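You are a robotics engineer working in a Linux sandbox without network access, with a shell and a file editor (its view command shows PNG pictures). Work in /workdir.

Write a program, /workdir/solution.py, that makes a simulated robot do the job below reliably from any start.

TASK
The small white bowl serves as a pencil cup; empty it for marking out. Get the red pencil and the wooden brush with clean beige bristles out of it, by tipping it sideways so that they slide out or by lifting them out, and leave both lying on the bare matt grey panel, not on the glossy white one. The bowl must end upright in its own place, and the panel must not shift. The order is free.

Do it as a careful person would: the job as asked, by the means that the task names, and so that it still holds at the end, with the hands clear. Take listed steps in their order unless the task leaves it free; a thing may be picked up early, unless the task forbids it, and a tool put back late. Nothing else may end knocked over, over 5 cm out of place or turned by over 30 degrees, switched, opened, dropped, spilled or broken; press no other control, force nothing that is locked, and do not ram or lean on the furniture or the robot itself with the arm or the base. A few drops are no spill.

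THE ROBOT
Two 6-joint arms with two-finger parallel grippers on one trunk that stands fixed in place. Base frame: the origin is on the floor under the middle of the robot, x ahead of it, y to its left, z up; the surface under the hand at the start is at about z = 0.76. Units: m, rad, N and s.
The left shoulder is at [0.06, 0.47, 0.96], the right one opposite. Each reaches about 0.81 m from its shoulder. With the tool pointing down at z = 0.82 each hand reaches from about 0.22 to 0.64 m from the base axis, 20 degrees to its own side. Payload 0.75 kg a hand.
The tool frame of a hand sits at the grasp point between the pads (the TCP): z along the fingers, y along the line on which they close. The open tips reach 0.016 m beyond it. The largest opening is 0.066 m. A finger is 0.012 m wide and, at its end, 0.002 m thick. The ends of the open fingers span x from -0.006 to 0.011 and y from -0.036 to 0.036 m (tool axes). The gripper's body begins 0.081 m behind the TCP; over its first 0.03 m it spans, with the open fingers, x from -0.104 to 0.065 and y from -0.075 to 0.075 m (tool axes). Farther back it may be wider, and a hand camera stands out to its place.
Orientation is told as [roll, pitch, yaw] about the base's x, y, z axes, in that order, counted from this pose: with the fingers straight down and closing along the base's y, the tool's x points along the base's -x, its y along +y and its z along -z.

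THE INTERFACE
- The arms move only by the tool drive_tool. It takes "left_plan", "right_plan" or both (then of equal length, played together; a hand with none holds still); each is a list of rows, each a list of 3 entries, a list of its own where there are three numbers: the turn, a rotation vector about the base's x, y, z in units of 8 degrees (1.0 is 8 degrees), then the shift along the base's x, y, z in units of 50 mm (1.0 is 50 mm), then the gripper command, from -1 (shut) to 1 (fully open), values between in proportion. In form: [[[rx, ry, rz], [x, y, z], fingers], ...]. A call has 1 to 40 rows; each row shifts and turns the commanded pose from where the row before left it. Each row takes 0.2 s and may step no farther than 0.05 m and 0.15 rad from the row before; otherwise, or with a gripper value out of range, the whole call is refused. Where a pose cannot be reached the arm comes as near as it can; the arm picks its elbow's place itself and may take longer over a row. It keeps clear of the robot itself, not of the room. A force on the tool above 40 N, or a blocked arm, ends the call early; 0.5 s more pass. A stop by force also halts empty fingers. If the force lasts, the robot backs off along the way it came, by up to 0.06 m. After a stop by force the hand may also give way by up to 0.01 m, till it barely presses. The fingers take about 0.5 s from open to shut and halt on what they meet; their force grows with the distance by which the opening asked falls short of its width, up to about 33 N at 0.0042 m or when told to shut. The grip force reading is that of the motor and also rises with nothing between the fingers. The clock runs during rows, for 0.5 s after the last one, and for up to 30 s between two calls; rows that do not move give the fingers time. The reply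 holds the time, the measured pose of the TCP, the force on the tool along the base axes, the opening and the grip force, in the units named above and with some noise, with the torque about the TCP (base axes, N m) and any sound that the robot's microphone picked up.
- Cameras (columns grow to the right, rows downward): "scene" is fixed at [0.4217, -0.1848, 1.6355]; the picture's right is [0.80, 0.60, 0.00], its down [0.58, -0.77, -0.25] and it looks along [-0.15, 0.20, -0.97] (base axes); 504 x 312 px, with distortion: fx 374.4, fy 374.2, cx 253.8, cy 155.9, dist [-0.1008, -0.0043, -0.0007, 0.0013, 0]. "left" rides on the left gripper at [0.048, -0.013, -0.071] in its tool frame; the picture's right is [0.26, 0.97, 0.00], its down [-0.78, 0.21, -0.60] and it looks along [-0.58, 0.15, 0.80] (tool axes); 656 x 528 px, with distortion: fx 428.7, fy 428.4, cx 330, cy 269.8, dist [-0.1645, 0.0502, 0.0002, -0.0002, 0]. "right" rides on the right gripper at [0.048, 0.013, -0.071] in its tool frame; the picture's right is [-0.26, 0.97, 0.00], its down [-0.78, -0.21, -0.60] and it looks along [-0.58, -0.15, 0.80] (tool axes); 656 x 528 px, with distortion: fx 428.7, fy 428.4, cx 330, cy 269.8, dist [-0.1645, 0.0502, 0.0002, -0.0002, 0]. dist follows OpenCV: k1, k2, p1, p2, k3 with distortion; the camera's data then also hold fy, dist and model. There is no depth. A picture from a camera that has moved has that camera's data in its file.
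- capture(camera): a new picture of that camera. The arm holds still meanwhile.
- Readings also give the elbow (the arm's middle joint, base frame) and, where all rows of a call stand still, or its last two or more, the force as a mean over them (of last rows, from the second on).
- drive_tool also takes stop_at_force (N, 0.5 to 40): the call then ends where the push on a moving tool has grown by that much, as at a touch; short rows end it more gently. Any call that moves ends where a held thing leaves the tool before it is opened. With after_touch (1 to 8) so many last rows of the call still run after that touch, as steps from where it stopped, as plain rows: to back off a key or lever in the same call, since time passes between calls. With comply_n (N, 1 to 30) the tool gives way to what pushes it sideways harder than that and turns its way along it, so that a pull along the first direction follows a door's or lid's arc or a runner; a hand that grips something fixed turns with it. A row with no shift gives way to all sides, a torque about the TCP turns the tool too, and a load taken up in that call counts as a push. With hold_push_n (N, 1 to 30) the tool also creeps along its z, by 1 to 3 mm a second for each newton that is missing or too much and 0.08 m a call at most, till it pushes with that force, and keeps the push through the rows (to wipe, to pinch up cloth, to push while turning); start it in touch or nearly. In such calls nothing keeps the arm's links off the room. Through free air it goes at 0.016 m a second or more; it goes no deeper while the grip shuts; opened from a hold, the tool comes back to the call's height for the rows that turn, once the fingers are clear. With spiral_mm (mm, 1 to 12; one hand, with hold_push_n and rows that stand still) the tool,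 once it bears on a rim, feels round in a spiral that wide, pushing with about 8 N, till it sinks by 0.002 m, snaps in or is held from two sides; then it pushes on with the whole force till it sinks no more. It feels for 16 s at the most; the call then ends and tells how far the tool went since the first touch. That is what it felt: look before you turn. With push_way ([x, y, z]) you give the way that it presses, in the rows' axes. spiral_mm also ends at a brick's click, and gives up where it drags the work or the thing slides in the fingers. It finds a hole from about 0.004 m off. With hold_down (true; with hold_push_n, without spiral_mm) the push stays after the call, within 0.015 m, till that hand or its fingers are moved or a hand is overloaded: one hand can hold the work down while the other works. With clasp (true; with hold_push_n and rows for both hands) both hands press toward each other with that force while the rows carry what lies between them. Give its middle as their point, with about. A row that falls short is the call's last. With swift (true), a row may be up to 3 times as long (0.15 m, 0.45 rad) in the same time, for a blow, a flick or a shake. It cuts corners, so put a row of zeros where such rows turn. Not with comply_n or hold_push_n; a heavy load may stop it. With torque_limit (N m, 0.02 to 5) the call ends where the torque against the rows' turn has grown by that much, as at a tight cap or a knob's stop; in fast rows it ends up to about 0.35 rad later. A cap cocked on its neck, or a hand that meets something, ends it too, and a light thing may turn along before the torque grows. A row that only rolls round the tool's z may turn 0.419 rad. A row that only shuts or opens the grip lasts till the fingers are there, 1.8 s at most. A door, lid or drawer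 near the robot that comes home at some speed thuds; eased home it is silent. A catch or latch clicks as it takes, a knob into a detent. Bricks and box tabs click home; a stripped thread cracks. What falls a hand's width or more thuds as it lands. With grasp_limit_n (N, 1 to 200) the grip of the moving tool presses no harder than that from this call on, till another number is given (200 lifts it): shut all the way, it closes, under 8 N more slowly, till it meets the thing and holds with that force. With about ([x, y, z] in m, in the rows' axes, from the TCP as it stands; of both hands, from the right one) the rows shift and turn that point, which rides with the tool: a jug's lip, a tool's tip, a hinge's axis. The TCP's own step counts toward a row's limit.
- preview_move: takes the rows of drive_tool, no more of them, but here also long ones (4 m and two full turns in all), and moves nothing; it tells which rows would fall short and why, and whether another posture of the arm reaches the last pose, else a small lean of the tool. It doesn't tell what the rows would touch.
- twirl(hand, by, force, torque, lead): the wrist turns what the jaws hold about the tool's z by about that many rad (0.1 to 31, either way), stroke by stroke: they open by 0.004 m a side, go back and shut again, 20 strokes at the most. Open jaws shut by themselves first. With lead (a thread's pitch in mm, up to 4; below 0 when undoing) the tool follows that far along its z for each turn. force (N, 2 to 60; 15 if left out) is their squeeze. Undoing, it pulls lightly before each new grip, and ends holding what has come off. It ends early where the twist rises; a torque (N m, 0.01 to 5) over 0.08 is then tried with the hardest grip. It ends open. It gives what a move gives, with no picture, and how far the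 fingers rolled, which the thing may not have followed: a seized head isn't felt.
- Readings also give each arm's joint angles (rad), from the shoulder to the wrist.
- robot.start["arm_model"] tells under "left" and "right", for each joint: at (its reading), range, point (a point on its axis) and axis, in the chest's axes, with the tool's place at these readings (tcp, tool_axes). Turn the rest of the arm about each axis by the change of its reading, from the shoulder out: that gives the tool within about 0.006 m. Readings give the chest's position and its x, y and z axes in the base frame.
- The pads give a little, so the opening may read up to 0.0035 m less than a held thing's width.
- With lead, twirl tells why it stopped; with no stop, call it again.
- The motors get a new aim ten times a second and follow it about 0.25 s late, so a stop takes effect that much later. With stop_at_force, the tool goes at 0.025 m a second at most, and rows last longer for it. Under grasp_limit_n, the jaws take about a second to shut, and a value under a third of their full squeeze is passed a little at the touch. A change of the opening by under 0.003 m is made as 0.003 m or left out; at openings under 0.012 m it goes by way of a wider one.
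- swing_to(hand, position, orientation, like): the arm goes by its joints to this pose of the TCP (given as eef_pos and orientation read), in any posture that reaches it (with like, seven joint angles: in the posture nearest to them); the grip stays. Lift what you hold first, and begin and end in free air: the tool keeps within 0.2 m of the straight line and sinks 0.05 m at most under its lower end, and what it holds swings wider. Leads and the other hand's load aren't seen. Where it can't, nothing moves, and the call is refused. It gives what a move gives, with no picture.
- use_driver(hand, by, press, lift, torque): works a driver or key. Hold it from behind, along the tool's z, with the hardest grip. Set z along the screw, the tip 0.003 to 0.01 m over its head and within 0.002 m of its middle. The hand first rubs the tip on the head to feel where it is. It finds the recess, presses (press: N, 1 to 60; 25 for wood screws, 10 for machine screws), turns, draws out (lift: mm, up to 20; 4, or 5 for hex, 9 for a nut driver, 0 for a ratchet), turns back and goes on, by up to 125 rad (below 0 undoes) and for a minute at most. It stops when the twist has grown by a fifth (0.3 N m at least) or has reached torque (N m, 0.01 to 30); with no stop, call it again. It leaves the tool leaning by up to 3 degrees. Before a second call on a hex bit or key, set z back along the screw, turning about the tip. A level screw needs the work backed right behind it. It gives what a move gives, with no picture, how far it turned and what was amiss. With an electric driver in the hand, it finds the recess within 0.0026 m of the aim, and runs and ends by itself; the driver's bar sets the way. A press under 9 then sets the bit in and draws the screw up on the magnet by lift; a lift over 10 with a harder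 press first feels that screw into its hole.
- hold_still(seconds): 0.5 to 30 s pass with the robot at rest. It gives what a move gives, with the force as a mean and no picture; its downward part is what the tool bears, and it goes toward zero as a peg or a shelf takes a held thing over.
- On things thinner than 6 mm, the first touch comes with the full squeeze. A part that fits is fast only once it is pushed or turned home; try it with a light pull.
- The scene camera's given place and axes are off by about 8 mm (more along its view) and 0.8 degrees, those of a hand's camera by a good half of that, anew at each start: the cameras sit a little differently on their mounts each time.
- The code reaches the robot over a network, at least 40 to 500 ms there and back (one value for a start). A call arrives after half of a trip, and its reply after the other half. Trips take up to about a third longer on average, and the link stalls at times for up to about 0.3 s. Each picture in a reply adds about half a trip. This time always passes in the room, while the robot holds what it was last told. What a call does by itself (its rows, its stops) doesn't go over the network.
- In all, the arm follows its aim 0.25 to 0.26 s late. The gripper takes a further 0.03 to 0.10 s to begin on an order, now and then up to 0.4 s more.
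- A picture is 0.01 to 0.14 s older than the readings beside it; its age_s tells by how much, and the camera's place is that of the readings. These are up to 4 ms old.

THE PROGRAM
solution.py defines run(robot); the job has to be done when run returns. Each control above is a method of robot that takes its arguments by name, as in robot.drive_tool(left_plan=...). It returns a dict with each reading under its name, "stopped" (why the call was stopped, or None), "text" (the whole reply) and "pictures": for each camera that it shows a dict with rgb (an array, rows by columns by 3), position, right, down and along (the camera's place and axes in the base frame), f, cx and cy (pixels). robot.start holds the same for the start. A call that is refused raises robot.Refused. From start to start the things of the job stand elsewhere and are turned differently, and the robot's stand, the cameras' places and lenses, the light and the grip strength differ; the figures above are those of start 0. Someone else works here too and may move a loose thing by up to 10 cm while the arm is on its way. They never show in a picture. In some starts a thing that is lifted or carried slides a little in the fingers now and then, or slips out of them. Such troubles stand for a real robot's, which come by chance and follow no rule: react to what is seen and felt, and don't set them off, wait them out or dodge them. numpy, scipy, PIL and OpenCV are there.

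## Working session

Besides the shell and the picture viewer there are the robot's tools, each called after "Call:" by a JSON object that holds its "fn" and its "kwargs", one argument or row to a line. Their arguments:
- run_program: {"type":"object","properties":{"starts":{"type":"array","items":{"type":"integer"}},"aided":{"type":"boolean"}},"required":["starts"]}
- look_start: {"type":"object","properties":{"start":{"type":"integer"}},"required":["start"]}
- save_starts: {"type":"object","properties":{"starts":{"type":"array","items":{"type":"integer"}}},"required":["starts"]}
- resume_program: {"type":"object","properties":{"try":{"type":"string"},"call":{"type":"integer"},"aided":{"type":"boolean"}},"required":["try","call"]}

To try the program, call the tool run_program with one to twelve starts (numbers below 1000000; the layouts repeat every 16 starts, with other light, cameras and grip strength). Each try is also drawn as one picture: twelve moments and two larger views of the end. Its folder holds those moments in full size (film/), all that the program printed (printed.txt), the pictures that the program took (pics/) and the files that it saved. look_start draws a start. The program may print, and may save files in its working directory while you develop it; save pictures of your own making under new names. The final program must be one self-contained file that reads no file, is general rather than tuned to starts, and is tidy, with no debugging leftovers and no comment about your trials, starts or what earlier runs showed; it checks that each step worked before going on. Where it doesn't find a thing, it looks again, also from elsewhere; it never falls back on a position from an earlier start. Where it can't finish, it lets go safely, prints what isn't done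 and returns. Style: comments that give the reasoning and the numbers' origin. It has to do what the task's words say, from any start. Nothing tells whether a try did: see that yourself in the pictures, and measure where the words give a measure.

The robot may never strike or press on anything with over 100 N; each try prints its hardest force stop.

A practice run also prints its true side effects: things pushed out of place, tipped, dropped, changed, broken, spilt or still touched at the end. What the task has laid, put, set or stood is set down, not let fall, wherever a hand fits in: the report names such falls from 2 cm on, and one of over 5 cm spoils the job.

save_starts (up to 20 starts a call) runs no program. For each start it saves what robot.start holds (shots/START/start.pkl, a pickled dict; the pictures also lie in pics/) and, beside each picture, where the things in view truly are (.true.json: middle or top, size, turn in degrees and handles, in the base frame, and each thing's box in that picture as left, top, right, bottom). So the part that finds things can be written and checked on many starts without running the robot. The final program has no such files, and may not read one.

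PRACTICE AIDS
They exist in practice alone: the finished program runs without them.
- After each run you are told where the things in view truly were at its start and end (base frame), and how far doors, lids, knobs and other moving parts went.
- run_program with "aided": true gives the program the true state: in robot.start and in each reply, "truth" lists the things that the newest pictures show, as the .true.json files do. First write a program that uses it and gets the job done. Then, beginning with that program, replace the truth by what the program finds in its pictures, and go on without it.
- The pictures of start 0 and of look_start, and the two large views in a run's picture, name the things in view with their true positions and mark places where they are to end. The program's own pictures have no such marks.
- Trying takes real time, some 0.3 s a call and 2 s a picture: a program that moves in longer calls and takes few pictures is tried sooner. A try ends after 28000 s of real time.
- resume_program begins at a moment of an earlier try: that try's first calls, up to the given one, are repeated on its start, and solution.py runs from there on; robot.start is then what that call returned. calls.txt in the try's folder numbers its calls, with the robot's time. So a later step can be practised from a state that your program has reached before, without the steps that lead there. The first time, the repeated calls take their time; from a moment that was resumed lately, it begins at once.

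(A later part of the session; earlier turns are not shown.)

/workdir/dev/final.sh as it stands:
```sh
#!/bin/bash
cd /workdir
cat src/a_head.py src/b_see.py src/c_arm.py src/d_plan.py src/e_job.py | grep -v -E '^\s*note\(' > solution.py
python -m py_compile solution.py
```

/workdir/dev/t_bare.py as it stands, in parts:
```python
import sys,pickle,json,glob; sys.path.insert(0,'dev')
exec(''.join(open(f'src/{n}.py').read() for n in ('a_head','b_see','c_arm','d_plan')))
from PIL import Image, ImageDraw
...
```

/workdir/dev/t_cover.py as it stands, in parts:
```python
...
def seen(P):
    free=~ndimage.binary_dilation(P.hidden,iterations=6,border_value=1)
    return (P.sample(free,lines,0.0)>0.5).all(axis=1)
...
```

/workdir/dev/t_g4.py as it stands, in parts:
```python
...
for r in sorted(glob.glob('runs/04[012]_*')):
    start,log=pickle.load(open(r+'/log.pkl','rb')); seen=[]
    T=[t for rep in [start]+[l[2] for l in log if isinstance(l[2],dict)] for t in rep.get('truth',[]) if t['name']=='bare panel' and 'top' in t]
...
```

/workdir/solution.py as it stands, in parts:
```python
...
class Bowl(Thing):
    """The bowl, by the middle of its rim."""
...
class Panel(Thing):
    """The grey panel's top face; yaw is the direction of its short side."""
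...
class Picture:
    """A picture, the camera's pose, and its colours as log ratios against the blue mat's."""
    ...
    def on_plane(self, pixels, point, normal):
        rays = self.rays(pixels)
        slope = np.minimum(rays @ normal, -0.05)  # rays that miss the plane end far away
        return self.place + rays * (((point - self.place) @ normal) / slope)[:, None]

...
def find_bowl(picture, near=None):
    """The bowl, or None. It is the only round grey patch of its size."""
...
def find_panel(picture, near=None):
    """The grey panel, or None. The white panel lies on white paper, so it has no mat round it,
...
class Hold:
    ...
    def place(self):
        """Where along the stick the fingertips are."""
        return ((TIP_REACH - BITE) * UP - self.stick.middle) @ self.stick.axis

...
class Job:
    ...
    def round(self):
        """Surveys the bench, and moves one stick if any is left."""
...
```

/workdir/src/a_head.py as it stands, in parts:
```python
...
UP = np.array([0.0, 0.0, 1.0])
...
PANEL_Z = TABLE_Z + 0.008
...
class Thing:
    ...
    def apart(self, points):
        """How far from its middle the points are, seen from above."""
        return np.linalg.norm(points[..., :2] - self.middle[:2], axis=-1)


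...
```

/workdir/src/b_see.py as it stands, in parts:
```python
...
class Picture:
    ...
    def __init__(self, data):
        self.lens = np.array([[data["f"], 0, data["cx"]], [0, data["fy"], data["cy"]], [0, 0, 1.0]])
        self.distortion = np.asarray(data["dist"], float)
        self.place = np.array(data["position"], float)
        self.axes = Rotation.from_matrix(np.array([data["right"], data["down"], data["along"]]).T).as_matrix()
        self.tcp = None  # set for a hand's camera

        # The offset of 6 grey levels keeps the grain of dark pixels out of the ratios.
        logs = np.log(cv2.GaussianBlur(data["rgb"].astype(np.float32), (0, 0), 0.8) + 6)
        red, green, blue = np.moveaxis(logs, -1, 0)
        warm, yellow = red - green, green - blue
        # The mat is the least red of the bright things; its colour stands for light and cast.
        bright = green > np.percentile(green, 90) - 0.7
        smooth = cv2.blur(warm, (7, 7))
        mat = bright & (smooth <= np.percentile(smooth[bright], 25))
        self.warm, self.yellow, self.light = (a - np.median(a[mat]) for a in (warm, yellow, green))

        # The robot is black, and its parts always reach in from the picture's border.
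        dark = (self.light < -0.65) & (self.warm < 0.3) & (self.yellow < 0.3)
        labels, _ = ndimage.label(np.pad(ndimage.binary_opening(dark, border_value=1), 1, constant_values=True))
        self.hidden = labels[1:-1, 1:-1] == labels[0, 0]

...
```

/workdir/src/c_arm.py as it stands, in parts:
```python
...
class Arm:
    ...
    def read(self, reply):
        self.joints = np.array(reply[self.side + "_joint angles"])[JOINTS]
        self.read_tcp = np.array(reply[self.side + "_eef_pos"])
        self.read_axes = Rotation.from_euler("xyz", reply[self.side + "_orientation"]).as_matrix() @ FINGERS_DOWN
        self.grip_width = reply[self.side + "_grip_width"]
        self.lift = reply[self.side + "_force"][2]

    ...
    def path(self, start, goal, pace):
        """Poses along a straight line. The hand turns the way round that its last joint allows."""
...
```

View /workdir/view/g.png

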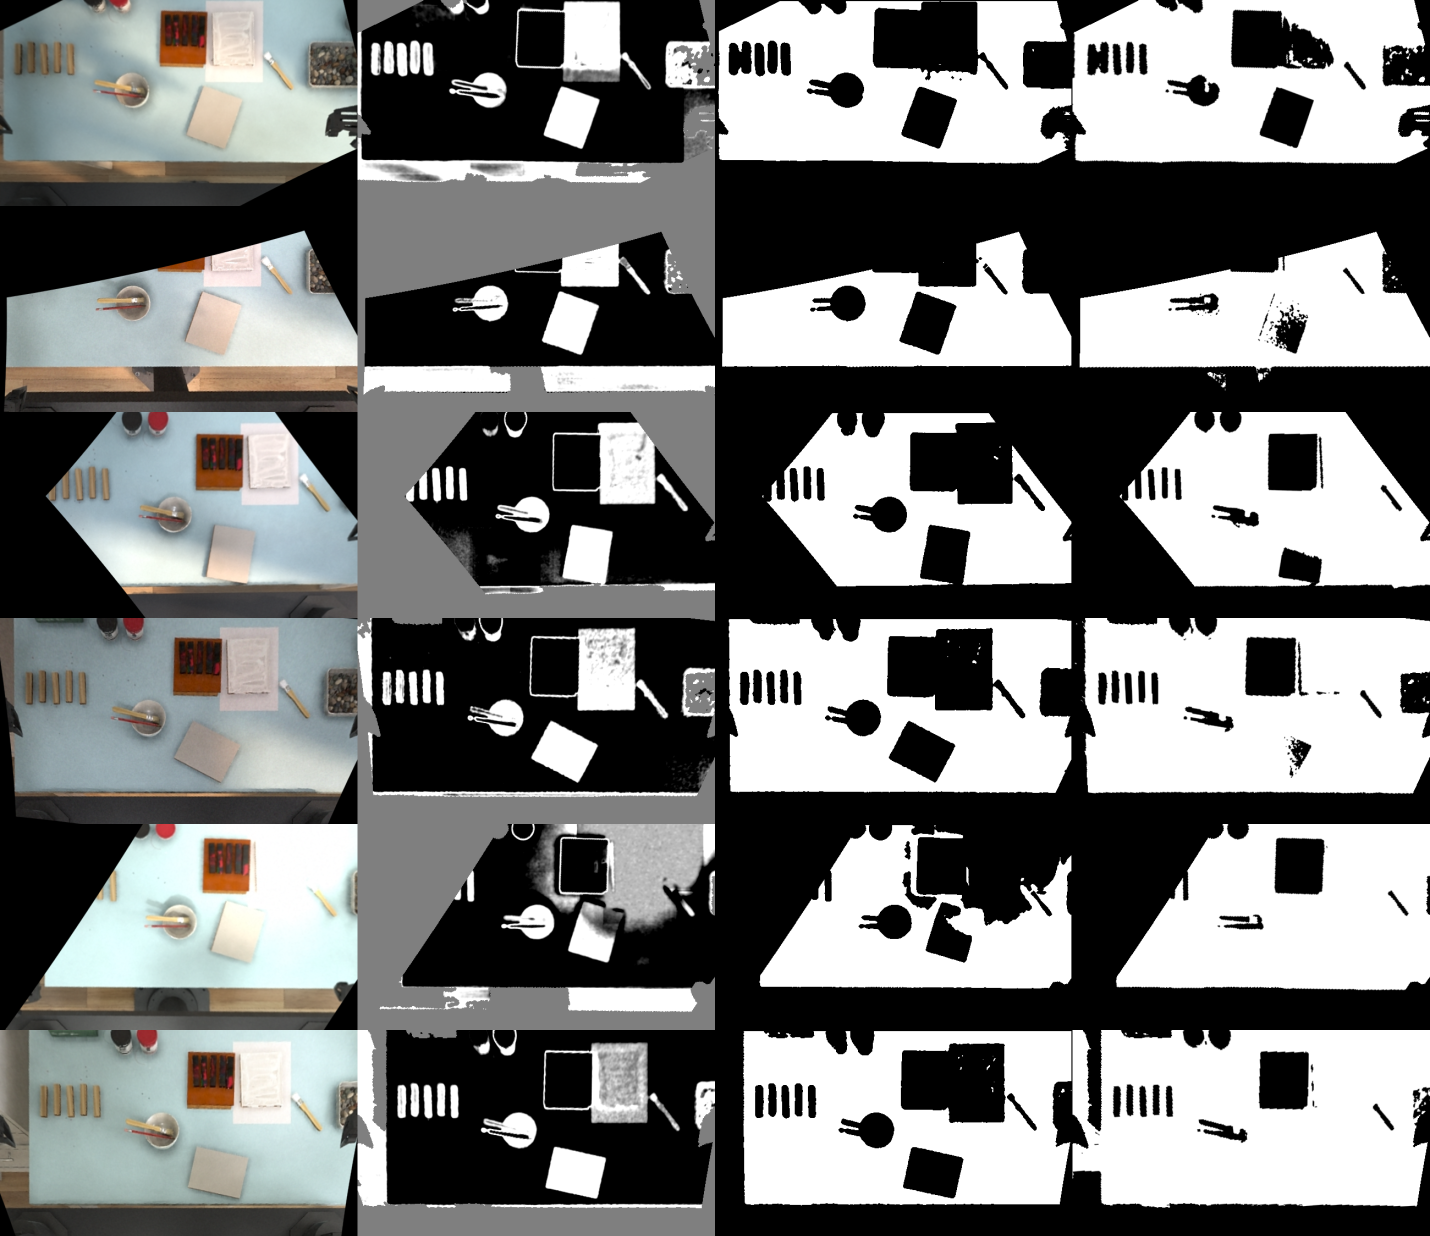

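```bash
cd /workdir && cat > dev/t_reg.py <<'EOF'
import sys,pickle,json,glob,importlib.util
import numpy as np, cv2
from PIL import Image
from multiprocessing import Pool
cv2.setNumThreads(1)
def mod(name,path):
    sp=importlib.util.spec_from_file_location(name,path); m=importlib.util.module_from_spec(sp); sys.modules[name]=m; sp.loader.exec_module(m); return m
O,N=mod('old','dev/final_v5.py'),mod('new','solution.py')
def load(p):
    d=json.load(open(p[:-4]+'.json')); d['rgb']=np.array(Image.open(p).convert('RGB')); return d
LAY={}
for r in glob.glob('shots/*/pics/*scene.true.json'):
    J=json.load(open(r)); J=J if isinstance(J,list) else J.get('things',J.get('truth'))
    n=int(r.split('/')[1])%16
    for t in J:
        if t['name']=='bare panel' and 'top' in t: LAY.setdefault(n,{})['p']=(np.array(t['top']),np.radians(t['yaw']))
        if t['name']=='small bowl': LAY.setdefault(n,{})['b']=np.array(t['centre'])
def one(a):
    n,f=a; d=load(f); L=LAY[n%16]; out=[]
    for M in (O,N):
        p=M.Picture(d); p.tcp=p.place; c=p.on_plane(np.array([[328,200]]),M.PANEL_Z*M.UP,M.UP)[0]
        pa=M.find_panel(p,M.Panel(*L['p'])) if np.linalg.norm(c[:2]-L['p'][0][:2])<0.07 and p.place[2]>0.97 else 0
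        b=M.find_bowl(p,M.Bowl(L['b'])) if np.linalg.norm(c[:2]-L['b'][:2])<0.12 and p.place[2]>0.95 else 0
        out.append([pa,b])
    res=[]
    for o,w in zip(*out):
        res.append(None if o==0 else ('both none' if o is None and w is None else 'lost' if w is None else 'won' if o is None else float(np.linalg.norm(o.middle-w.middle))))
    return f,res
jobs=[(int(r.split('start')[1]),f) for r in sorted(glob.glob('runs/03[0-7]_start*')+glob.glob('runs/045_*')) for f in sorted(glob.glob(r+'/pics/*_left.png')+glob.glob(r+'/pics/*_right.png')) if '/000_' not in f]
print(len(jobs))
with Pool() as P: R=P.map(one,jobs,8)
for i,name in enumerate(('panel','bowl')):
    v=[r[1][i] for r in R if r[1][i] is not None]; num=np.array([x for x in v if isinstance(x,float)])
    print(name,len(v),{k:v.count(k) for k in ('both none','lost','won')},np.round(np.percentile(num,[50,90,99,100])*1e3,1))
    print([(r[0][5:],r[1][i]) for r in R if r[1][i]=='lost' or (isinstance(r[1][i],float) and r[1][i]>0.005)][:20])
EOF
dev/final.sh; time timeout 570 python dev/t_reg.py
```

```text
1715
panel 406 {'both none': 0, 'lost': 0, 'won': 0} [ 0.   0.   4.4 10.8]
[('045_start165/pics/030_right.png', 0.008246211251235222), ('045_start165/pics/080_right.png', 0.006324555320336659), ('045_start165/pics/173_right.png', 0.010770329614268914), ('045_start165/pics/182_right.png', 0.006324555320336712)]
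bowl 565 {'both none': 12, 'lost': 0, 'won': 0} [0.  0.  2.4 2.8]
[]
real	0m59.675s
user	1m46.414s
sys	0m9.102s
```

```bash
cd /workdir && cat > dev/t_g6.py <<'EOF'
import sys,pickle,json,glob; sys.path.insert(0,'dev')
exec(''.join(open(f'src/{n}.py').read() for n in ('a_head','b_see','c_arm','d_plan')))
from multiprocessing import Pool
cv2.setNumThreads(1)
def one(a):
    tag,d,T,B=a; p=Picture(d); p.tcp=p.place; pa=find_panel(p); b=find_bowl(p)
    centre=p.on_plane(np.array([[328,200]]),PANEL_Z*UP,UP)[0]
    return tag,np.linalg.norm(centre[:2]-T[:2]),pa and pa.apart(T),np.linalg.norm(centre[:2]-B[:2]),b and b.apart(B)
jobs=[]
for r in sorted(glob.glob('runs/04[0-4]_*')):
    start,log=pickle.load(open(r+'/log.pkl','rb')); seen=[]
    TT=[t for rep in [start]+[l[2] for l in log if isinstance(l[2],dict)] for t in rep.get('truth',[])]
    T=[t for t in TT if t['name']=='bare panel' and 'top' in t]; B=[t for t in TT if t['name']=='small bowl']
    if not T: continue
    T=np.array(T[0]['top']); B=np.array(B[0]['centre'])
    for i,(n,k,rep) in enumerate(log[:200],1):
        if n=='capture' and k['camera']!='scene':
            d=rep['pictures'][k['camera']]
            if d['position'][2]>1.03 and all(np.linalg.norm(np.subtract(d['position'],q))>0.02 for q in seen):
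                seen.append(d['position']); jobs.append(((r[5:],i),d,T,B))
print(len(jobs))
with Pool() as P: R=P.map(one,jobs,4)
for name,a,b in (('panel',1,2),('bowl',3,4)):
    print(name,'centred',sum(r[a]<0.08 for r in R),'missed',[r[0] for r in R if r[a]<0.08 and r[b] is None])
    print('  found',sum(r[b] is not None for r in R),'false',[(r[0],round(r[b],2)) for r in R if r[b] and r[b]>0.07])
EOF
time timeout 570 python dev/t_g6.py
```

```text
207
panel centred 37 missed []
  found 56 false []
bowl centred 49 missed []
  found 93 false []
real	4m7.880s
user	8m3.833s
sys	0m2.007s
```

```bash
cd /workdir && dev/final.sh && cp solution.py dev/final_v6.py && awk 'length>120' solution.py
```

```text
(no output)
```

Call:
{"fn": "run_program", "kwargs": {
  "starts": [174,175,176,177,178,179,180,181,182,183,184,185]
}}

```text
start 174: the program ran to its end; ended at 116 s after 63 calls; force stops 0; side effects: none; picture: runs/046_start174/film.png
truly, at the start (base frame, m): pencil middle [0.435, 0.049, 0.81], turned -90.0 degrees; bare panel top [0.412, -0.176, 0.768], turned 10.0 degrees; paint brush middle [0.46, 0.049, 0.809], turned -93.0 degrees; bare panel middle [0.412, -0.176, 0.764], turned 12.0 degrees; small bowl middle [0.45, 0.01, 0.786], turned -90.0 degrees; unpainted slat middle [0.58, 0.25, 0.764], turned -89.0 degrees; unpainted slat middle [0.586, 0.298, 0.764], turned -90.0 degrees; unpainted slat middle [0.58, 0.346, 0.764], turned -87.0 degrees; painted board middle [0.655, -0.164, 0.764], turned -91.0 degrees; pink-and-green slat middle [0.682, -0.138, 0.772], turned -90.0 degrees; red-streaked slat middle [0.682, -0.172, 0.772], turned -92.0 degrees; red-blotched slat middle [0.682, -0.109, 0.772], turned -88.0 degrees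; blue-dabbed slat middle [0.681, -0.205, 0.772], turned -91.0 degrees; red-tipped slat middle [0.677, -0.232, 0.772], turned -92.0 degrees; unpainted slat middle [0.586, 0.394, 0.764], turned -90.0 degrees
truly, at the end (base frame, m): pencil middle [0.388, -0.178, 0.772], turned -97.0 degrees; bare panel top [0.412, -0.176, 0.768], turned 10.0 degrees; paint brush middle [0.438, -0.17, 0.772], turned -98.0 degrees; glue brush middle [0.54, -0.513, 0.764], turned 38.0 degrees; veined round pebble middle [0.491, -0.64, 0.767], turned 66.0 degrees; chipped pebble middle [0.506, -0.64, 0.768], turned 111.0 degrees; small veined angular pebble middle [0.515, -0.63, 0.767], turned 22.0 degrees; round pebble middle [0.5, -0.656, 0.769], turned -29.0 degrees; unpainted slat middle [0.58, 0.442, 0.764], turned -91.0 degrees; large angular pebble middle [0.529, -0.641, 0.771], turned -136.0 degrees; veined angular pebble middle [0.519, -0.664, 0.767], turned 40.0 degrees; unpainted slat middle [0.586, 0.394, 0.764], turned -90.0 degrees; long pebble middle [0.552, -0.63, 0.767], turned 14.0 degrees; unpainted slat middle [0.58, 0.346, 0.764], turned -87.0 degrees; angular pebble middle [0.537, -0.665, 0.769], turned -60.0 degrees; angular pebble middle [0.547, -0.65, 0.768], turned 112.0 degrees
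The pencil lies on the grey panel.
The brush lies on the grey panel.

start 175: the program ran to its end; ended at 188 s after 122 calls; force stops 0; side effects: none; picture: runs/046_start175/film.png
truly, at the start (base frame, m): pencil middle [0.435, 0.149, 0.81], turned -90.0 degrees; bare panel top [0.415, -0.138, 0.768], turned 33.0 degrees; paint brush middle [0.46, 0.149, 0.809], turned -93.0 degrees; bare panel middle [0.415, -0.138, 0.764], turned 35.0 degrees; small bowl middle [0.45, 0.11, 0.786], turned -90.0 degrees; unpainted slat middle [0.58, 0.35, 0.764], turned -89.0 degrees; unpainted slat middle [0.586, 0.398, 0.764], turned -90.0 degrees; unpainted slat middle [0.58, 0.446, 0.764], turned -87.0 degrees; painted board middle [0.655, -0.064, 0.764], turned -91.0 degrees; red-tipped slat middle [0.677, -0.132, 0.772], turned -92.0 degrees; blue-dabbed slat middle [0.681, -0.105, 0.772], turned -91.0 degrees; red-streaked slat middle [0.682, -0.072, 0.772], turned -92.0 degrees; pink-and-green slat middle [0.682, -0.039, 0.772], turned -90.0 degrees; paper sheet middle [0.65, -0.25, 0.76], its own corners [[0.501, -0.145, 0.76], [0.501, -0.355, 0.761], [0.798, -0.355, 0.761], [0.798, -0.145, 0.76]], 100% lying open; red-blotched slat middle [0.682, -0.009, 0.772], turned -88.0 degrees; glued panel middle [0.657, -0.243, 0.764], turned -88.0 degrees
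truly, at the end (base frame, m): pencil middle [0.395, -0.161, 0.772], turned -77.0 degrees; bare panel top [0.415, -0.138, 0.768], turned 33.0 degrees; paint brush middle [0.438, -0.126, 0.772], turned -76.0 degrees; veined round pebble middle [0.491, -0.54, 0.767], turned 66.0 degrees; small long pebble middle [0.5, -0.528, 0.766], turned -166.0 degrees; round pebble middle [0.5, -0.556, 0.769], turned -29.0 degrees; chipped pebble middle [0.506, -0.54, 0.768], turned 111.0 degrees; small veined angular pebble middle [0.515, -0.53, 0.767], turned 22.0 degrees; speckled round pebble middle [0.499, -0.573, 0.767], turned -142.0 degrees; small veined round pebble middle [0.499, -0.587, 0.767], turned -80.0 degrees; large angular pebble middle [0.529, -0.541, 0.771], turned -136.0 degrees; veined angular pebble middle [0.518, -0.564, 0.767], turned 40.0 degrees; speckled long pebble middle [0.512, -0.579, 0.766], turned 34.0 degrees; speckled round pebble middle [0.5, -0.605, 0.767], turned 147.0 degrees; speckled round pebble middle [0.515, -0.594, 0.77], turned -163.0 degrees; round pebble middle [0.495, -0.624, 0.77], turned 125.0 degrees
The pencil lies on the grey panel.
The brush lies on the grey panel.

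start 176: the program ran to its end; ended at 247 s after 137 calls; force stops 0; side effects: none; picture: runs/046_start176/film.png
truly, at the start (base frame, m): pencil middle [0.435, 0.149, 0.81], turned -90.0 degrees; bare panel top [0.348, -0.121, 0.768], turned -72.0 degrees; paint brush middle [0.46, 0.149, 0.809], turned -93.0 degrees; bare panel middle [0.348, -0.121, 0.764], turned -70.0 degrees; small bowl middle [0.45, 0.11, 0.786], turned -90.0 degrees; unpainted slat middle [0.58, 0.35, 0.764], turned -89.0 degrees; painted board middle [0.655, -0.064, 0.764], turned -91.0 degrees; red-tipped slat middle [0.677, -0.132, 0.772], turned -92.0 degrees; blue-dabbed slat middle [0.681, -0.105, 0.772], turned -91.0 degrees; unpainted slat middle [0.586, 0.398, 0.764], turned -90.0 degrees; red-streaked slat middle [0.682, -0.072, 0.772], turned -92.0 degrees; pink-and-green slat middle [0.682, -0.039, 0.772], turned -90.0 degrees; red-blotched slat middle [0.682, -0.009, 0.772], turned -88.0 degrees; paper sheet middle [0.65, -0.25, 0.76], its own corners [[0.501, -0.145, 0.76], [0.501, -0.355, 0.761], [0.798, -0.355, 0.761], [0.798, -0.145, 0.76]], 100% lying open; glued panel middle [0.657, -0.243, 0.764], turned -88.0 degrees; unpainted slat middle [0.58, 0.446, 0.764], turned -87.0 degrees
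truly, at the end (base frame, m): pencil middle [0.358, -0.148, 0.772], turned -140.0 degrees; bare panel top [0.348, -0.121, 0.768], turned -72.0 degrees; paint brush middle [0.336, -0.104, 0.772], turned 40.0 degrees; veined round pebble middle [0.491, -0.54, 0.767], turned 66.0 degrees; small long pebble middle [0.5, -0.528, 0.766], turned -166.0 degrees; round pebble middle [0.5, -0.556, 0.769], turned -29.0 degrees; chipped pebble middle [0.506, -0.54, 0.768], turned 111.0 degrees; small veined angular pebble middle [0.515, -0.53, 0.767], turned 22.0 degrees; speckled round pebble middle [0.499, -0.573, 0.767], turned -142.0 degrees; small veined round pebble middle [0.499, -0.587, 0.767], turned -80.0 degrees; large angular pebble middle [0.529, -0.541, 0.771], turned -136.0 degrees; veined angular pebble middle [0.518, -0.564, 0.767], turned 40.0 degrees; speckled long pebble middle [0.512, -0.579, 0.766], turned 34.0 degrees; speckled round pebble middle [0.5, -0.605, 0.767], turned 147.0 degrees; speckled round pebble middle [0.515, -0.594, 0.77], turned -163.0 degrees; round pebble middle [0.495, -0.624, 0.77], turned 125.0 degrees
Setback: the brush is no longer under the hand
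The pencil lies on the grey panel.
The brush lies on the grey panel.

start 177: the program ran to its end; ended at 100 s after 63 calls; force stops 0; side effects: none; picture: runs/046_start177/film.png
truly, at the start (base frame, m): pencil middle [0.435, 0.049, 0.81], turned -90.0 degrees; bare panel top [0.393, -0.197, 0.768], turned 155.0 degrees; paint brush middle [0.46, 0.049, 0.809], turned -93.0 degrees; bare panel middle [0.393, -0.197, 0.764], turned 157.0 degrees; small bowl middle [0.45, 0.01, 0.786], turned -90.0 degrees; painted board middle [0.655, -0.164, 0.764], turned -91.0 degrees; red-tipped slat middle [0.677, -0.232, 0.772], turned -92.0 degrees; blue-dabbed slat middle [0.681, -0.205, 0.772], turned -91.0 degrees; red-streaked slat middle [0.682, -0.172, 0.772], turned -92.0 degrees; paper sheet middle [0.65, -0.35, 0.76], its own corners [[0.501, -0.245, 0.76], [0.501, -0.455, 0.761], [0.798, -0.455, 0.761], [0.798, -0.245, 0.76]], 100% lying open; glued panel middle [0.657, -0.343, 0.764], turned -88.0 degrees; pink-and-green slat middle [0.682, -0.139, 0.772], turned -90.0 degrees; unpainted slat middle [0.58, 0.25, 0.764], turned -89.0 degrees; red-blotched slat middle [0.682, -0.109, 0.772], turned -88.0 degrees; glue brush middle [0.54, -0.513, 0.764], turned 38.0 degrees; unpainted slat middle [0.586, 0.298, 0.764], turned -90.0 degrees
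truly, at the end (base frame, m): pencil middle [0.36, -0.182, 0.772], turned -133.0 degrees; bare panel top [0.393, -0.197, 0.768], turned 155.0 degrees; paint brush middle [0.416, -0.201, 0.772], turned -134.0 degrees; glue brush middle [0.54, -0.513, 0.764], turned 38.0 degrees; veined round pebble middle [0.491, -0.64, 0.767], turned 66.0 degrees; chipped pebble middle [0.506, -0.64, 0.768], turned 111.0 degrees; small veined angular pebble middle [0.515, -0.63, 0.767], turned 22.0 degrees; round pebble middle [0.5, -0.656, 0.769], turned -29.0 degrees; unpainted slat middle [0.58, 0.442, 0.764], turned -91.0 degrees; large angular pebble middle [0.529, -0.641, 0.771], turned -136.0 degrees; unpainted slat middle [0.586, 0.394, 0.764], turned -90.0 degrees; veined angular pebble middle [0.518, -0.664, 0.767], turned 40.0 degrees; bare panel middle [0.393, -0.197, 0.764], turned 157.0 degrees; long pebble middle [0.552, -0.63, 0.767], turned 14.0 degrees; unpainted slat middle [0.58, 0.346, 0.764], turned -87.0 degrees; angular pebble middle [0.546, -0.65, 0.768], turned 112.0 degrees
The pencil lies on the grey panel.
The brush lies on the grey panel.

start 178: the program ran to its end; ended at 99 s after 63 calls; force stops 0; side effects: none; picture: runs/046_start178/film.png
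truly, at the start (base frame, m): pencil middle [0.485, 0.049, 0.81], turned -90.0 degrees; bare panel top [0.465, -0.208, 0.768], turned -109.0 degrees; paint brush middle [0.51, 0.049, 0.809], turned -93.0 degrees; bare panel middle [0.465, -0.208, 0.764], turned -107.0 degrees; small bowl middle [0.5, 0.01, 0.786], turned -90.0 degrees; unpainted slat middle [0.63, 0.25, 0.764], turned -89.0 degrees; unpainted slat middle [0.636, 0.298, 0.764], turned -90.0 degrees; unpainted slat middle [0.63, 0.346, 0.764], turned -87.0 degrees; painted board middle [0.705, -0.164, 0.764], turned -91.0 degrees; red-tipped slat middle [0.727, -0.232, 0.772], turned -92.0 degrees; paper sheet middle [0.7, -0.35, 0.76], its own corners [[0.552, -0.245, 0.76], [0.552, -0.455, 0.761], [0.848, -0.455, 0.761], [0.848, -0.245, 0.76]], 100% lying open; blue-dabbed slat middle [0.731, -0.205, 0.772], turned -91.0 degrees; glued panel middle [0.707, -0.343, 0.764], turned -88.0 degrees; unpainted slat middle [0.636, 0.394, 0.764], turned -90.0 degrees; red-streaked slat middle [0.732, -0.172, 0.772], turned -92.0 degrees; pink-and-green slat middle [0.732, -0.138, 0.772], turned -90.0 degrees
truly, at the end (base frame, m): pencil middle [0.456, -0.252, 0.772], turned 177.0 degrees; bare panel top [0.465, -0.208, 0.768], turned -109.0 degrees; paint brush middle [0.476, -0.189, 0.772], turned -168.0 degrees; glue brush middle [0.59, -0.513, 0.764], turned 38.0 degrees; chipped pebble middle [0.556, -0.64, 0.768], turned 111.0 degrees; small veined angular pebble middle [0.565, -0.63, 0.767], turned 22.0 degrees; round pebble middle [0.55, -0.656, 0.769], turned -29.0 degrees; bare panel middle [0.465, -0.208, 0.764], turned -107.0 degrees; unpainted slat middle [0.63, 0.442, 0.764], turned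 -91.0 degrees; speckled round pebble middle [0.55, -0.673, 0.767], turned -142.0 degrees; large angular pebble middle [0.579, -0.641, 0.771], turned -136.0 degrees; veined angular pebble middle [0.569, -0.664, 0.767], turned 40.0 degrees; small veined round pebble middle [0.549, -0.687, 0.767], turned -80.0 degrees; unpainted slat middle [0.636, 0.394, 0.764], turned -90.0 degrees; speckled long pebble middle [0.562, -0.679, 0.766], turned 34.0 degrees; long pebble middle [0.602, -0.63, 0.767], turned 14.0 degrees
The pencil lies on the grey panel.
The brush lies on the grey panel.

start 179: the program ran to its end; ended at 96 s after 63 calls; force stops 0; side effects: none; picture: runs/046_start179/film.png
truly, at the start (base frame, m): pencil middle [0.435, 0.049, 0.81], turned -90.0 degrees; bare panel top [0.321, -0.201, 0.768], turned -102.0 degrees; paint brush middle [0.46, 0.049, 0.809], turned -93.0 degrees; small bowl middle [0.45, 0.01, 0.786], turned -90.0 degrees; bare panel middle [0.321, -0.201, 0.764], turned -100.0 degrees; unpainted slat middle [0.58, 0.25, 0.764], turned -89.0 degrees; unpainted slat middle [0.586, 0.298, 0.764], turned -90.0 degrees; unpainted slat middle [0.58, 0.346, 0.764], turned -87.0 degrees; painted board middle [0.655, -0.164, 0.764], turned -91.0 degrees; red-blotched slat middle [0.682, -0.109, 0.772], turned -88.0 degrees; unpainted slat middle [0.586, 0.394, 0.764], turned -90.0 degrees
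truly, at the end (base frame, m): pencil middle [0.316, -0.233, 0.772], turned -170.0 degrees; bare panel top [0.321, -0.201, 0.768], turned -102.0 degrees; paint brush middle [0.326, -0.18, 0.772], turned -169.0 degrees; glue brush middle [0.54, -0.513, 0.764], turned 38.0 degrees; veined round pebble middle [0.491, -0.64, 0.767], turned 66.0 degrees; chipped pebble middle [0.506, -0.64, 0.768], turned 111.0 degrees; small veined angular pebble middle [0.515, -0.63, 0.767], turned 22.0 degrees; round pebble middle [0.5, -0.656, 0.769], turned -29.0 degrees; unpainted slat middle [0.58, 0.442, 0.764], turned -91.0 degrees; bare panel middle [0.321, -0.201, 0.764], turned -100.0 degrees; large angular pebble middle [0.529, -0.641, 0.771], turned -136.0 degrees; unpainted slat middle [0.586, 0.394, 0.764], turned -90.0 degrees; veined angular pebble middle [0.518, -0.664, 0.767], turned 40.0 degrees; long pebble middle [0.552, -0.63, 0.767], turned 14.0 degrees; unpainted slat middle [0.58, 0.346, 0.764], turned -87.0 degrees; angular pebble middle [0.537, -0.665, 0.769], turned -60.0 degrees
The pencil lies on the grey panel.
The brush lies on the grey panel.

start 180: the program ran to its end; ended at 221 s after 138 calls; force stops 0; side effects: none; picture: runs/046_start180/film.png
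truly, at the start (base frame, m): pencil middle [0.485, 0.199, 0.81], turned -90.0 degrees; bare panel top [0.437, -0.152, 0.768], turned -147.0 degrees; paint brush middle [0.51, 0.199, 0.809], turned -93.0 degrees; small bowl middle [0.5, 0.16, 0.786], turned -90.0 degrees; bare panel middle [0.437, -0.152, 0.764], turned -145.0 degrees; unpainted slat middle [0.63, 0.4, 0.764], turned -89.0 degrees; unpainted slat middle [0.636, 0.448, 0.764], turned -90.0 degrees; unpainted slat middle [0.63, 0.496, 0.764], turned -87.0 degrees; unpainted slat middle [0.636, 0.544, 0.764], turned -90.0 degrees; unpainted slat middle [0.63, 0.592, 0.764], turned -91.0 degrees
truly, at the end (base frame, m): pencil middle [0.413, -0.165, 0.772], turned -74.0 degrees; bare panel top [0.437, -0.152, 0.768], turned -147.0 degrees; paint brush middle [0.456, -0.134, 0.772], turned -75.0 degrees; veined round pebble middle [0.541, -0.49, 0.767], turned 66.0 degrees; round pebble middle [0.55, -0.506, 0.769], turned -29.0 degrees; speckled round pebble middle [0.55, -0.523, 0.767], turned -142.0 degrees; chipped pebble middle [0.556, -0.49, 0.768], turned 111.0 degrees; small veined round pebble middle [0.549, -0.537, 0.767], turned -80.0 degrees; speckled round pebble middle [0.55, -0.555, 0.767], turned 147.0 degrees; round pebble middle [0.545, -0.574, 0.77], turned 125.0 degrees; small veined angular pebble middle [0.565, -0.48, 0.767], turned 22.0 degrees; speckled long pebble middle [0.562, -0.529, 0.766], turned 34.0 degrees; veined angular pebble middle [0.569, -0.514, 0.767], turned 40.0 degrees; speckled round pebble middle [0.565, -0.544, 0.77], turned -163.0 degrees; speckled round pebble middle [0.547, -0.596, 0.768], turned -159.0 degrees; large angular pebble middle [0.579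, -0.491, 0.771], turned -136.0 degrees
Setback: the brush has moved
The pencil lies on the grey panel.
The brush lies on the grey panel.

start 181: the program ran to its end; ended at 185 s after 109 calls; force stops 0; side effects: none; picture: runs/046_start181/film.png
truly, at the start (base frame, m): pencil middle [0.485, 0.199, 0.81], turned -90.0 degrees; bare panel top [0.419, -0.128, 0.768], turned -111.0 degrees; paint brush middle [0.51, 0.199, 0.809], turned -93.0 degrees; small bowl middle [0.5, 0.16, 0.786], turned -90.0 degrees; bare panel middle [0.419, -0.128, 0.764], turned -109.0 degrees; unpainted slat middle [0.63, 0.4, 0.764], turned -89.0 degrees; unpainted slat middle [0.636, 0.448, 0.764], turned -90.0 degrees; unpainted slat middle [0.63, 0.496, 0.764], turned -87.0 degrees; unpainted slat middle [0.636, 0.544, 0.764], turned -90.0 degrees; lid middle [0.83, 0.3, 0.806], turned -90.0 degrees; red-blotched slat middle [0.732, 0.041, 0.772], turned -88.0 degrees; lid middle [0.83, 0.21, 0.806], turned -90.0 degrees; black paint pot middle [0.83, 0.3, 0.784], turned -90.0 degrees; unpainted slat middle [0.63, 0.592, 0.764], turned -91.0 degrees; red paint pot middle [0.83, 0.21, 0.784], turned -90.0 degrees; pink-and-green slat middle [0.732, 0.012, 0.772], turned -90.0 degrees
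truly, at the end (base frame, m): pencil middle [0.407, -0.149, 0.772], turned 134.0 degrees; bare panel top [0.419, -0.128, 0.768], turned -112.0 degrees; paint brush middle [0.434, -0.097, 0.772], turned -38.0 degrees; round pebble middle [0.55, -0.506, 0.769], turned -29.0 degrees; small long pebble middle [0.55, -0.478, 0.766], turned -166.0 degrees; speckled round pebble middle [0.55, -0.523, 0.767], turned -142.0 degrees; chipped pebble middle [0.556, -0.49, 0.768], turned 111.0 degrees; small veined round pebble middle [0.549, -0.537, 0.767], turned -80.0 degrees; speckled round pebble middle [0.55, -0.555, 0.767], turned 147.0 degrees; small veined angular pebble middle [0.565, -0.48, 0.767], turned 22.0 degrees; round pebble middle [0.545, -0.574, 0.77], turned 125.0 degrees; speckled long pebble middle [0.562, -0.529, 0.766], turned 34.0 degrees; veined angular pebble middle [0.569, -0.514, 0.767], turned 40.0 degrees; speckled round pebble middle [0.565, -0.544, 0.77], turned -163.0 degrees; large angular pebble middle [0.579, -0.491, 0.771], turned -136.0 degrees; speckled round pebble middle [0.547, -0.596, 0.768], turned -159.0 degrees
Setback: the pencil is no longer under the hand
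The pencil lies on the grey panel.
The brush lies on the grey panel.

start 182: the program ran to its end; ended at 99 s after 63 calls; force stops 0; side effects: none; picture: runs/046_start182/film.png
truly, at the start (base frame, m): pencil middle [0.435, 0.099, 0.81], turned -90.0 degrees; bare panel top [0.362, -0.15, 0.768], turned -98.0 degrees; paint brush middle [0.46, 0.099, 0.809], turned -93.0 degrees; bare panel middle [0.362, -0.15, 0.764], turned -96.0 degrees; small bowl middle [0.45, 0.06, 0.786], turned -90.0 degrees; unpainted slat middle [0.58, 0.3, 0.764], turned -89.0 degrees; unpainted slat middle [0.586, 0.348, 0.764], turned -90.0 degrees; painted board middle [0.655, -0.114, 0.764], turned -91.0 degrees; red-tipped slat middle [0.677, -0.182, 0.772], turned -92.0 degrees; unpainted slat middle [0.58, 0.396, 0.764], turned -87.0 degrees; blue-dabbed slat middle [0.681, -0.155, 0.772], turned -91.0 degrees; paper sheet middle [0.65, -0.3, 0.76], its own corners [[0.501, -0.195, 0.76], [0.501, -0.405, 0.761], [0.798, -0.405, 0.761], [0.798, -0.195, 0.76]], 100% lying open; glued panel middle [0.657, -0.293, 0.764], turned -88.0 degrees; red-streaked slat middle [0.682, -0.122, 0.772], turned -92.0 degrees; pink-and-green slat middle [0.682, -0.089, 0.772], turned -90.0 degrees; red-blotched slat middle [0.682, -0.059, 0.772], turned -88.0 degrees
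truly, at the end (base frame, m): pencil middle [0.357, -0.121, 0.772], turned -164.0 degrees; bare panel top [0.362, -0.15, 0.768], turned -98.0 degrees; paint brush middle [0.356, -0.163, 0.772], turned -168.0 degrees; veined round pebble middle [0.491, -0.59, 0.767], turned 66.0 degrees; chipped pebble middle [0.506, -0.59, 0.768], turned 111.0 degrees; round pebble middle [0.5, -0.606, 0.769], turned -29.0 degrees; small veined angular pebble middle [0.515, -0.58, 0.767], turned 22.0 degrees; speckled round pebble middle [0.499, -0.623, 0.767], turned -142.0 degrees; glue brush middle [0.54, -0.463, 0.764], turned 38.0 degrees; large angular pebble middle [0.529, -0.591, 0.771], turned -136.0 degrees; small veined round pebble middle [0.499, -0.637, 0.767], turned -80.0 degrees; veined angular pebble middle [0.518, -0.614, 0.767], turned 40.0 degrees; speckled long pebble middle [0.512, -0.629, 0.766], turned 34.0 degrees; speckled round pebble middle [0.5, -0.655, 0.767], turned 147.0 degrees; speckled round pebble middle [0.515, -0.644, 0.77], turned -163.0 degrees; long pebble middle [0.552, -0.58, 0.767], turned 14.0 degrees
The pencil lies on the grey panel.
The brush lies on the grey panel.

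start 183: the program ran to its end; ended at 103 s after 65 calls; force stops 0; side effects: none; picture: runs/046_start183/film.png
truly, at the start (base frame, m): pencil middle [0.435, 0.099, 0.81], turned -90.0 degrees; bare panel top [0.321, -0.14, 0.768], turned 166.0 degrees; paint brush middle [0.46, 0.099, 0.809], turned -93.0 degrees; bare panel middle [0.321, -0.14, 0.764], turned 168.0 degrees; small bowl middle [0.45, 0.06, 0.786], turned -90.0 degrees; unpainted slat middle [0.58, 0.3, 0.764], turned -89.0 degrees; unpainted slat middle [0.586, 0.348, 0.764], turned -90.0 degrees; unpainted slat middle [0.58, 0.396, 0.764], turned -87.0 degrees; unpainted slat middle [0.586, 0.444, 0.764], turned -90.0 degrees; painted board middle [0.655, -0.114, 0.764], turned -91.0 degrees; red-tipped slat middle [0.677, -0.182, 0.772], turned -92.0 degrees; blue-dabbed slat middle [0.681, -0.155, 0.772], turned -91.0 degrees; red-streaked slat middle [0.682, -0.122, 0.772], turned -92.0 degrees; pink-and-green slat middle [0.682, -0.089, 0.772], turned -90.0 degrees; red-blotched slat middle [0.682, -0.059, 0.772], turned -88.0 degrees; unpainted slat middle [0.58, 0.492, 0.764], turned -91.0 degrees
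truly, at the end (base frame, m): pencil middle [0.278, -0.13, 0.772], turned -86.0 degrees; bare panel top [0.321, -0.14, 0.768], turned 166.0 degrees; paint brush middle [0.341, -0.143, 0.772], turned -76.0 degrees; veined round pebble middle [0.491, -0.59, 0.767], turned 66.0 degrees; chipped pebble middle [0.506, -0.59, 0.768], turned 111.0 degrees; round pebble middle [0.5, -0.606, 0.769], turned -29.0 degrees; small veined angular pebble middle [0.515, -0.58, 0.767], turned 22.0 degrees; speckled round pebble middle [0.499, -0.623, 0.767], turned -142.0 degrees; glue brush middle [0.54, -0.463, 0.764], turned 38.0 degrees; large angular pebble middle [0.529, -0.591, 0.771], turned -136.0 degrees; small veined round pebble middle [0.499, -0.637, 0.767], turned -80.0 degrees; veined angular pebble middle [0.518, -0.614, 0.767], turned 40.0 degrees; speckled long pebble middle [0.512, -0.629, 0.766], turned 34.0 degrees; speckled round pebble middle [0.5, -0.655, 0.767], turned 147.0 degrees; speckled round pebble middle [0.515, -0.644, 0.77], turned -163.0 degrees; long pebble middle [0.552, -0.58, 0.767], turned 14.0 degrees
The pencil lies on the grey panel.
The brush lies on the grey panel.

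start 184: the program ran to its end; ended at 114 s after 63 calls; force stops 0; side effects: none; picture: runs/046_start184/film.png
truly, at the start (base frame, m): pencil middle [0.435, 0.149, 0.81], turned -90.0 degrees; bare panel top [0.352, -0.099, 0.768], turned 150.0 degrees; paint brush middle [0.46, 0.149, 0.809], turned -93.0 degrees; bare panel middle [0.352, -0.099, 0.764], turned 152.0 degrees; small bowl middle [0.45, 0.11, 0.786], turned -90.0 degrees; painted board middle [0.655, -0.064, 0.764], turned -91.0 degrees; red-tipped slat middle [0.677, -0.132, 0.772], turned -92.0 degrees; blue-dabbed slat middle [0.681, -0.105, 0.772], turned -91.0 degrees; paper sheet middle [0.65, -0.25, 0.76], its own corners [[0.502, -0.145, 0.76], [0.502, -0.355, 0.761], [0.798, -0.355, 0.761], [0.799, -0.145, 0.76]], 100% lying open; glued panel middle [0.657, -0.243, 0.764], turned -88.0 degrees; red-streaked slat middle [0.682, -0.072, 0.772], turned -92.0 degrees; pink-and-green slat middle [0.682, -0.038, 0.772], turned -90.0 degrees; red-blotched slat middle [0.682, -0.009, 0.772], turned -88.0 degrees; glue brush middle [0.54, -0.413, 0.764], turned 38.0 degrees; unpainted slat middle [0.58, 0.35, 0.764], turned -89.0 degrees; unpainted slat middle [0.586, 0.398, 0.764], turned -90.0 degrees
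truly, at the end (base frame, m): pencil middle [0.361, -0.105, 0.772], turned -97.0 degrees; bare panel top [0.352, -0.099, 0.768], turned 151.0 degrees; paint brush middle [0.322, -0.084, 0.772], turned -101.0 degrees; veined round pebble middle [0.491, -0.54, 0.767], turned 66.0 degrees; small long pebble middle [0.5, -0.528, 0.766], turned -166.0 degrees; round pebble middle [0.5, -0.556, 0.769], turned -29.0 degrees; chipped pebble middle [0.506, -0.54, 0.768], turned 111.0 degrees; small veined angular pebble middle [0.515, -0.53, 0.767], turned 22.0 degrees; speckled round pebble middle [0.5, -0.573, 0.767], turned -142.0 degrees; small veined round pebble middle [0.499, -0.587, 0.767], turned -80.0 degrees; large angular pebble middle [0.529, -0.541, 0.771], turned -136.0 degrees; veined angular pebble middle [0.519, -0.564, 0.767], turned 40.0 degrees; speckled long pebble middle [0.512, -0.579, 0.766], turned 34.0 degrees; speckled round pebble middle [0.5, -0.605, 0.767], turned 147.0 degrees; speckled round pebble middle [0.515, -0.594, 0.77], turned -163.0 degrees; round pebble middle [0.495, -0.624, 0.77], turned 125.0 degrees
The pencil lies on the grey panel.
The brush lies on the grey panel.

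start 185: the program ran to its end; ended at 100 s after 63 calls; force stops 0; side effects: none; picture: runs/046_start185/film.png
truly, at the start (base frame, m): pencil middle [0.435, 0.149, 0.81], turned -90.0 degrees; bare panel top [0.353, -0.082, 0.768], turned -1.0 degrees; paint brush middle [0.46, 0.149, 0.809], turned -93.0 degrees; small bowl middle [0.45, 0.11, 0.786], turned -90.0 degrees; bare panel middle [0.353, -0.082, 0.764], turned 1.0 degrees; unpainted slat middle [0.58, 0.35, 0.764], turned -89.0 degrees; unpainted slat middle [0.586, 0.398, 0.764], turned -90.0 degrees; unpainted slat middle [0.58, 0.446, 0.764], turned -87.0 degrees; unpainted slat middle [0.586, 0.494, 0.764], turned -90.0 degrees; painted board middle [0.655, -0.064, 0.764], turned -91.0 degrees; unpainted slat middle [0.58, 0.542, 0.764], turned -91.0 degrees; lid middle [0.78, 0.25, 0.806], turned -90.0 degrees; lid middle [0.78, 0.16, 0.806], turned -90.0 degrees; red-tipped slat middle [0.677, -0.132, 0.772], turned -92.0 degrees; black paint pot middle [0.78, 0.25, 0.784], turned -90.0 degrees; blue-dabbed slat middle [0.681, -0.105, 0.772], turned -91.0 degrees
truly, at the end (base frame, m): pencil middle [0.323, -0.081, 0.772], turned -63.0 degrees; bare panel top [0.353, -0.082, 0.768], turned -1.0 degrees; paint brush middle [0.373, -0.084, 0.772], turned -67.0 degrees; veined round pebble middle [0.491, -0.54, 0.767], turned 66.0 degrees; small long pebble middle [0.5, -0.528, 0.766], turned -166.0 degrees; round pebble middle [0.5, -0.556, 0.769], turned -29.0 degrees; chipped pebble middle [0.506, -0.54, 0.768], turned 111.0 degrees; small veined angular pebble middle [0.515, -0.53, 0.767], turned 22.0 degrees; speckled round pebble middle [0.499, -0.573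, 0.767], turned -142.0 degrees; small veined round pebble middle [0.499, -0.587, 0.767], turned -80.0 degrees; large angular pebble middle [0.529, -0.541, 0.771], turned -136.0 degrees; veined angular pebble middle [0.518, -0.564, 0.767], turned 40.0 degrees; speckled long pebble middle [0.512, -0.579, 0.766], turned 34.0 degrees; speckled round pebble middle [0.5, -0.605, 0.767], turned 147.0 degrees; speckled round pebble middle [0.515, -0.594, 0.77], turned -163.0 degrees; round pebble middle [0.495, -0.624, 0.77], turned 125.0 degrees
The pencil lies on the grey panel.
The brush lies on the grey panel.
```

```bash
cd /workdir && cmp solution.py dev/final_v6.py && echo same && python dev/endcheck.py view/e46.png runs/046_start* && wc solution.py
```

```text
same
046_start174 bowl shift 0.8 mm radius 61.6 -> 62.1 scene pics 3
046_start175 bowl shift 0.2 mm radius 59.8 -> 60.1 scene pics 5
046_start176 bowl shift 0.4 mm radius 60.9 -> 60.8 scene pics 6
046_start177 bowl shift 0.4 mm radius 60.5 -> 60.8 scene pics 3
046_start178 bowl shift 0.7 mm radius 60.7 -> 61.3 scene pics 3
046_start179 bowl shift 0.3 mm radius 59.6 -> 59.9 scene pics 3
046_start180 bowl shift 0.5 mm radius 61.5 -> 61.8 scene pics 6
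046_start181 bowl shift 0.3 mm radius 60.5 -> 60.6 scene pics 5
046_start182 bowl shift 0.6 mm radius 60.9 -> 60.8 scene pics 3
046_start183 bowl shift 0.4 mm radius 60.5 -> 60.6 scene pics 3
046_start184 bowl shift 0.4 mm radius 61.4 -> 61.4 scene pics 3
046_start185 bowl shift 0.2 mm radius 61.3 -> 61.4 scene pics 3
 1345  8934 69546 solution.py
```

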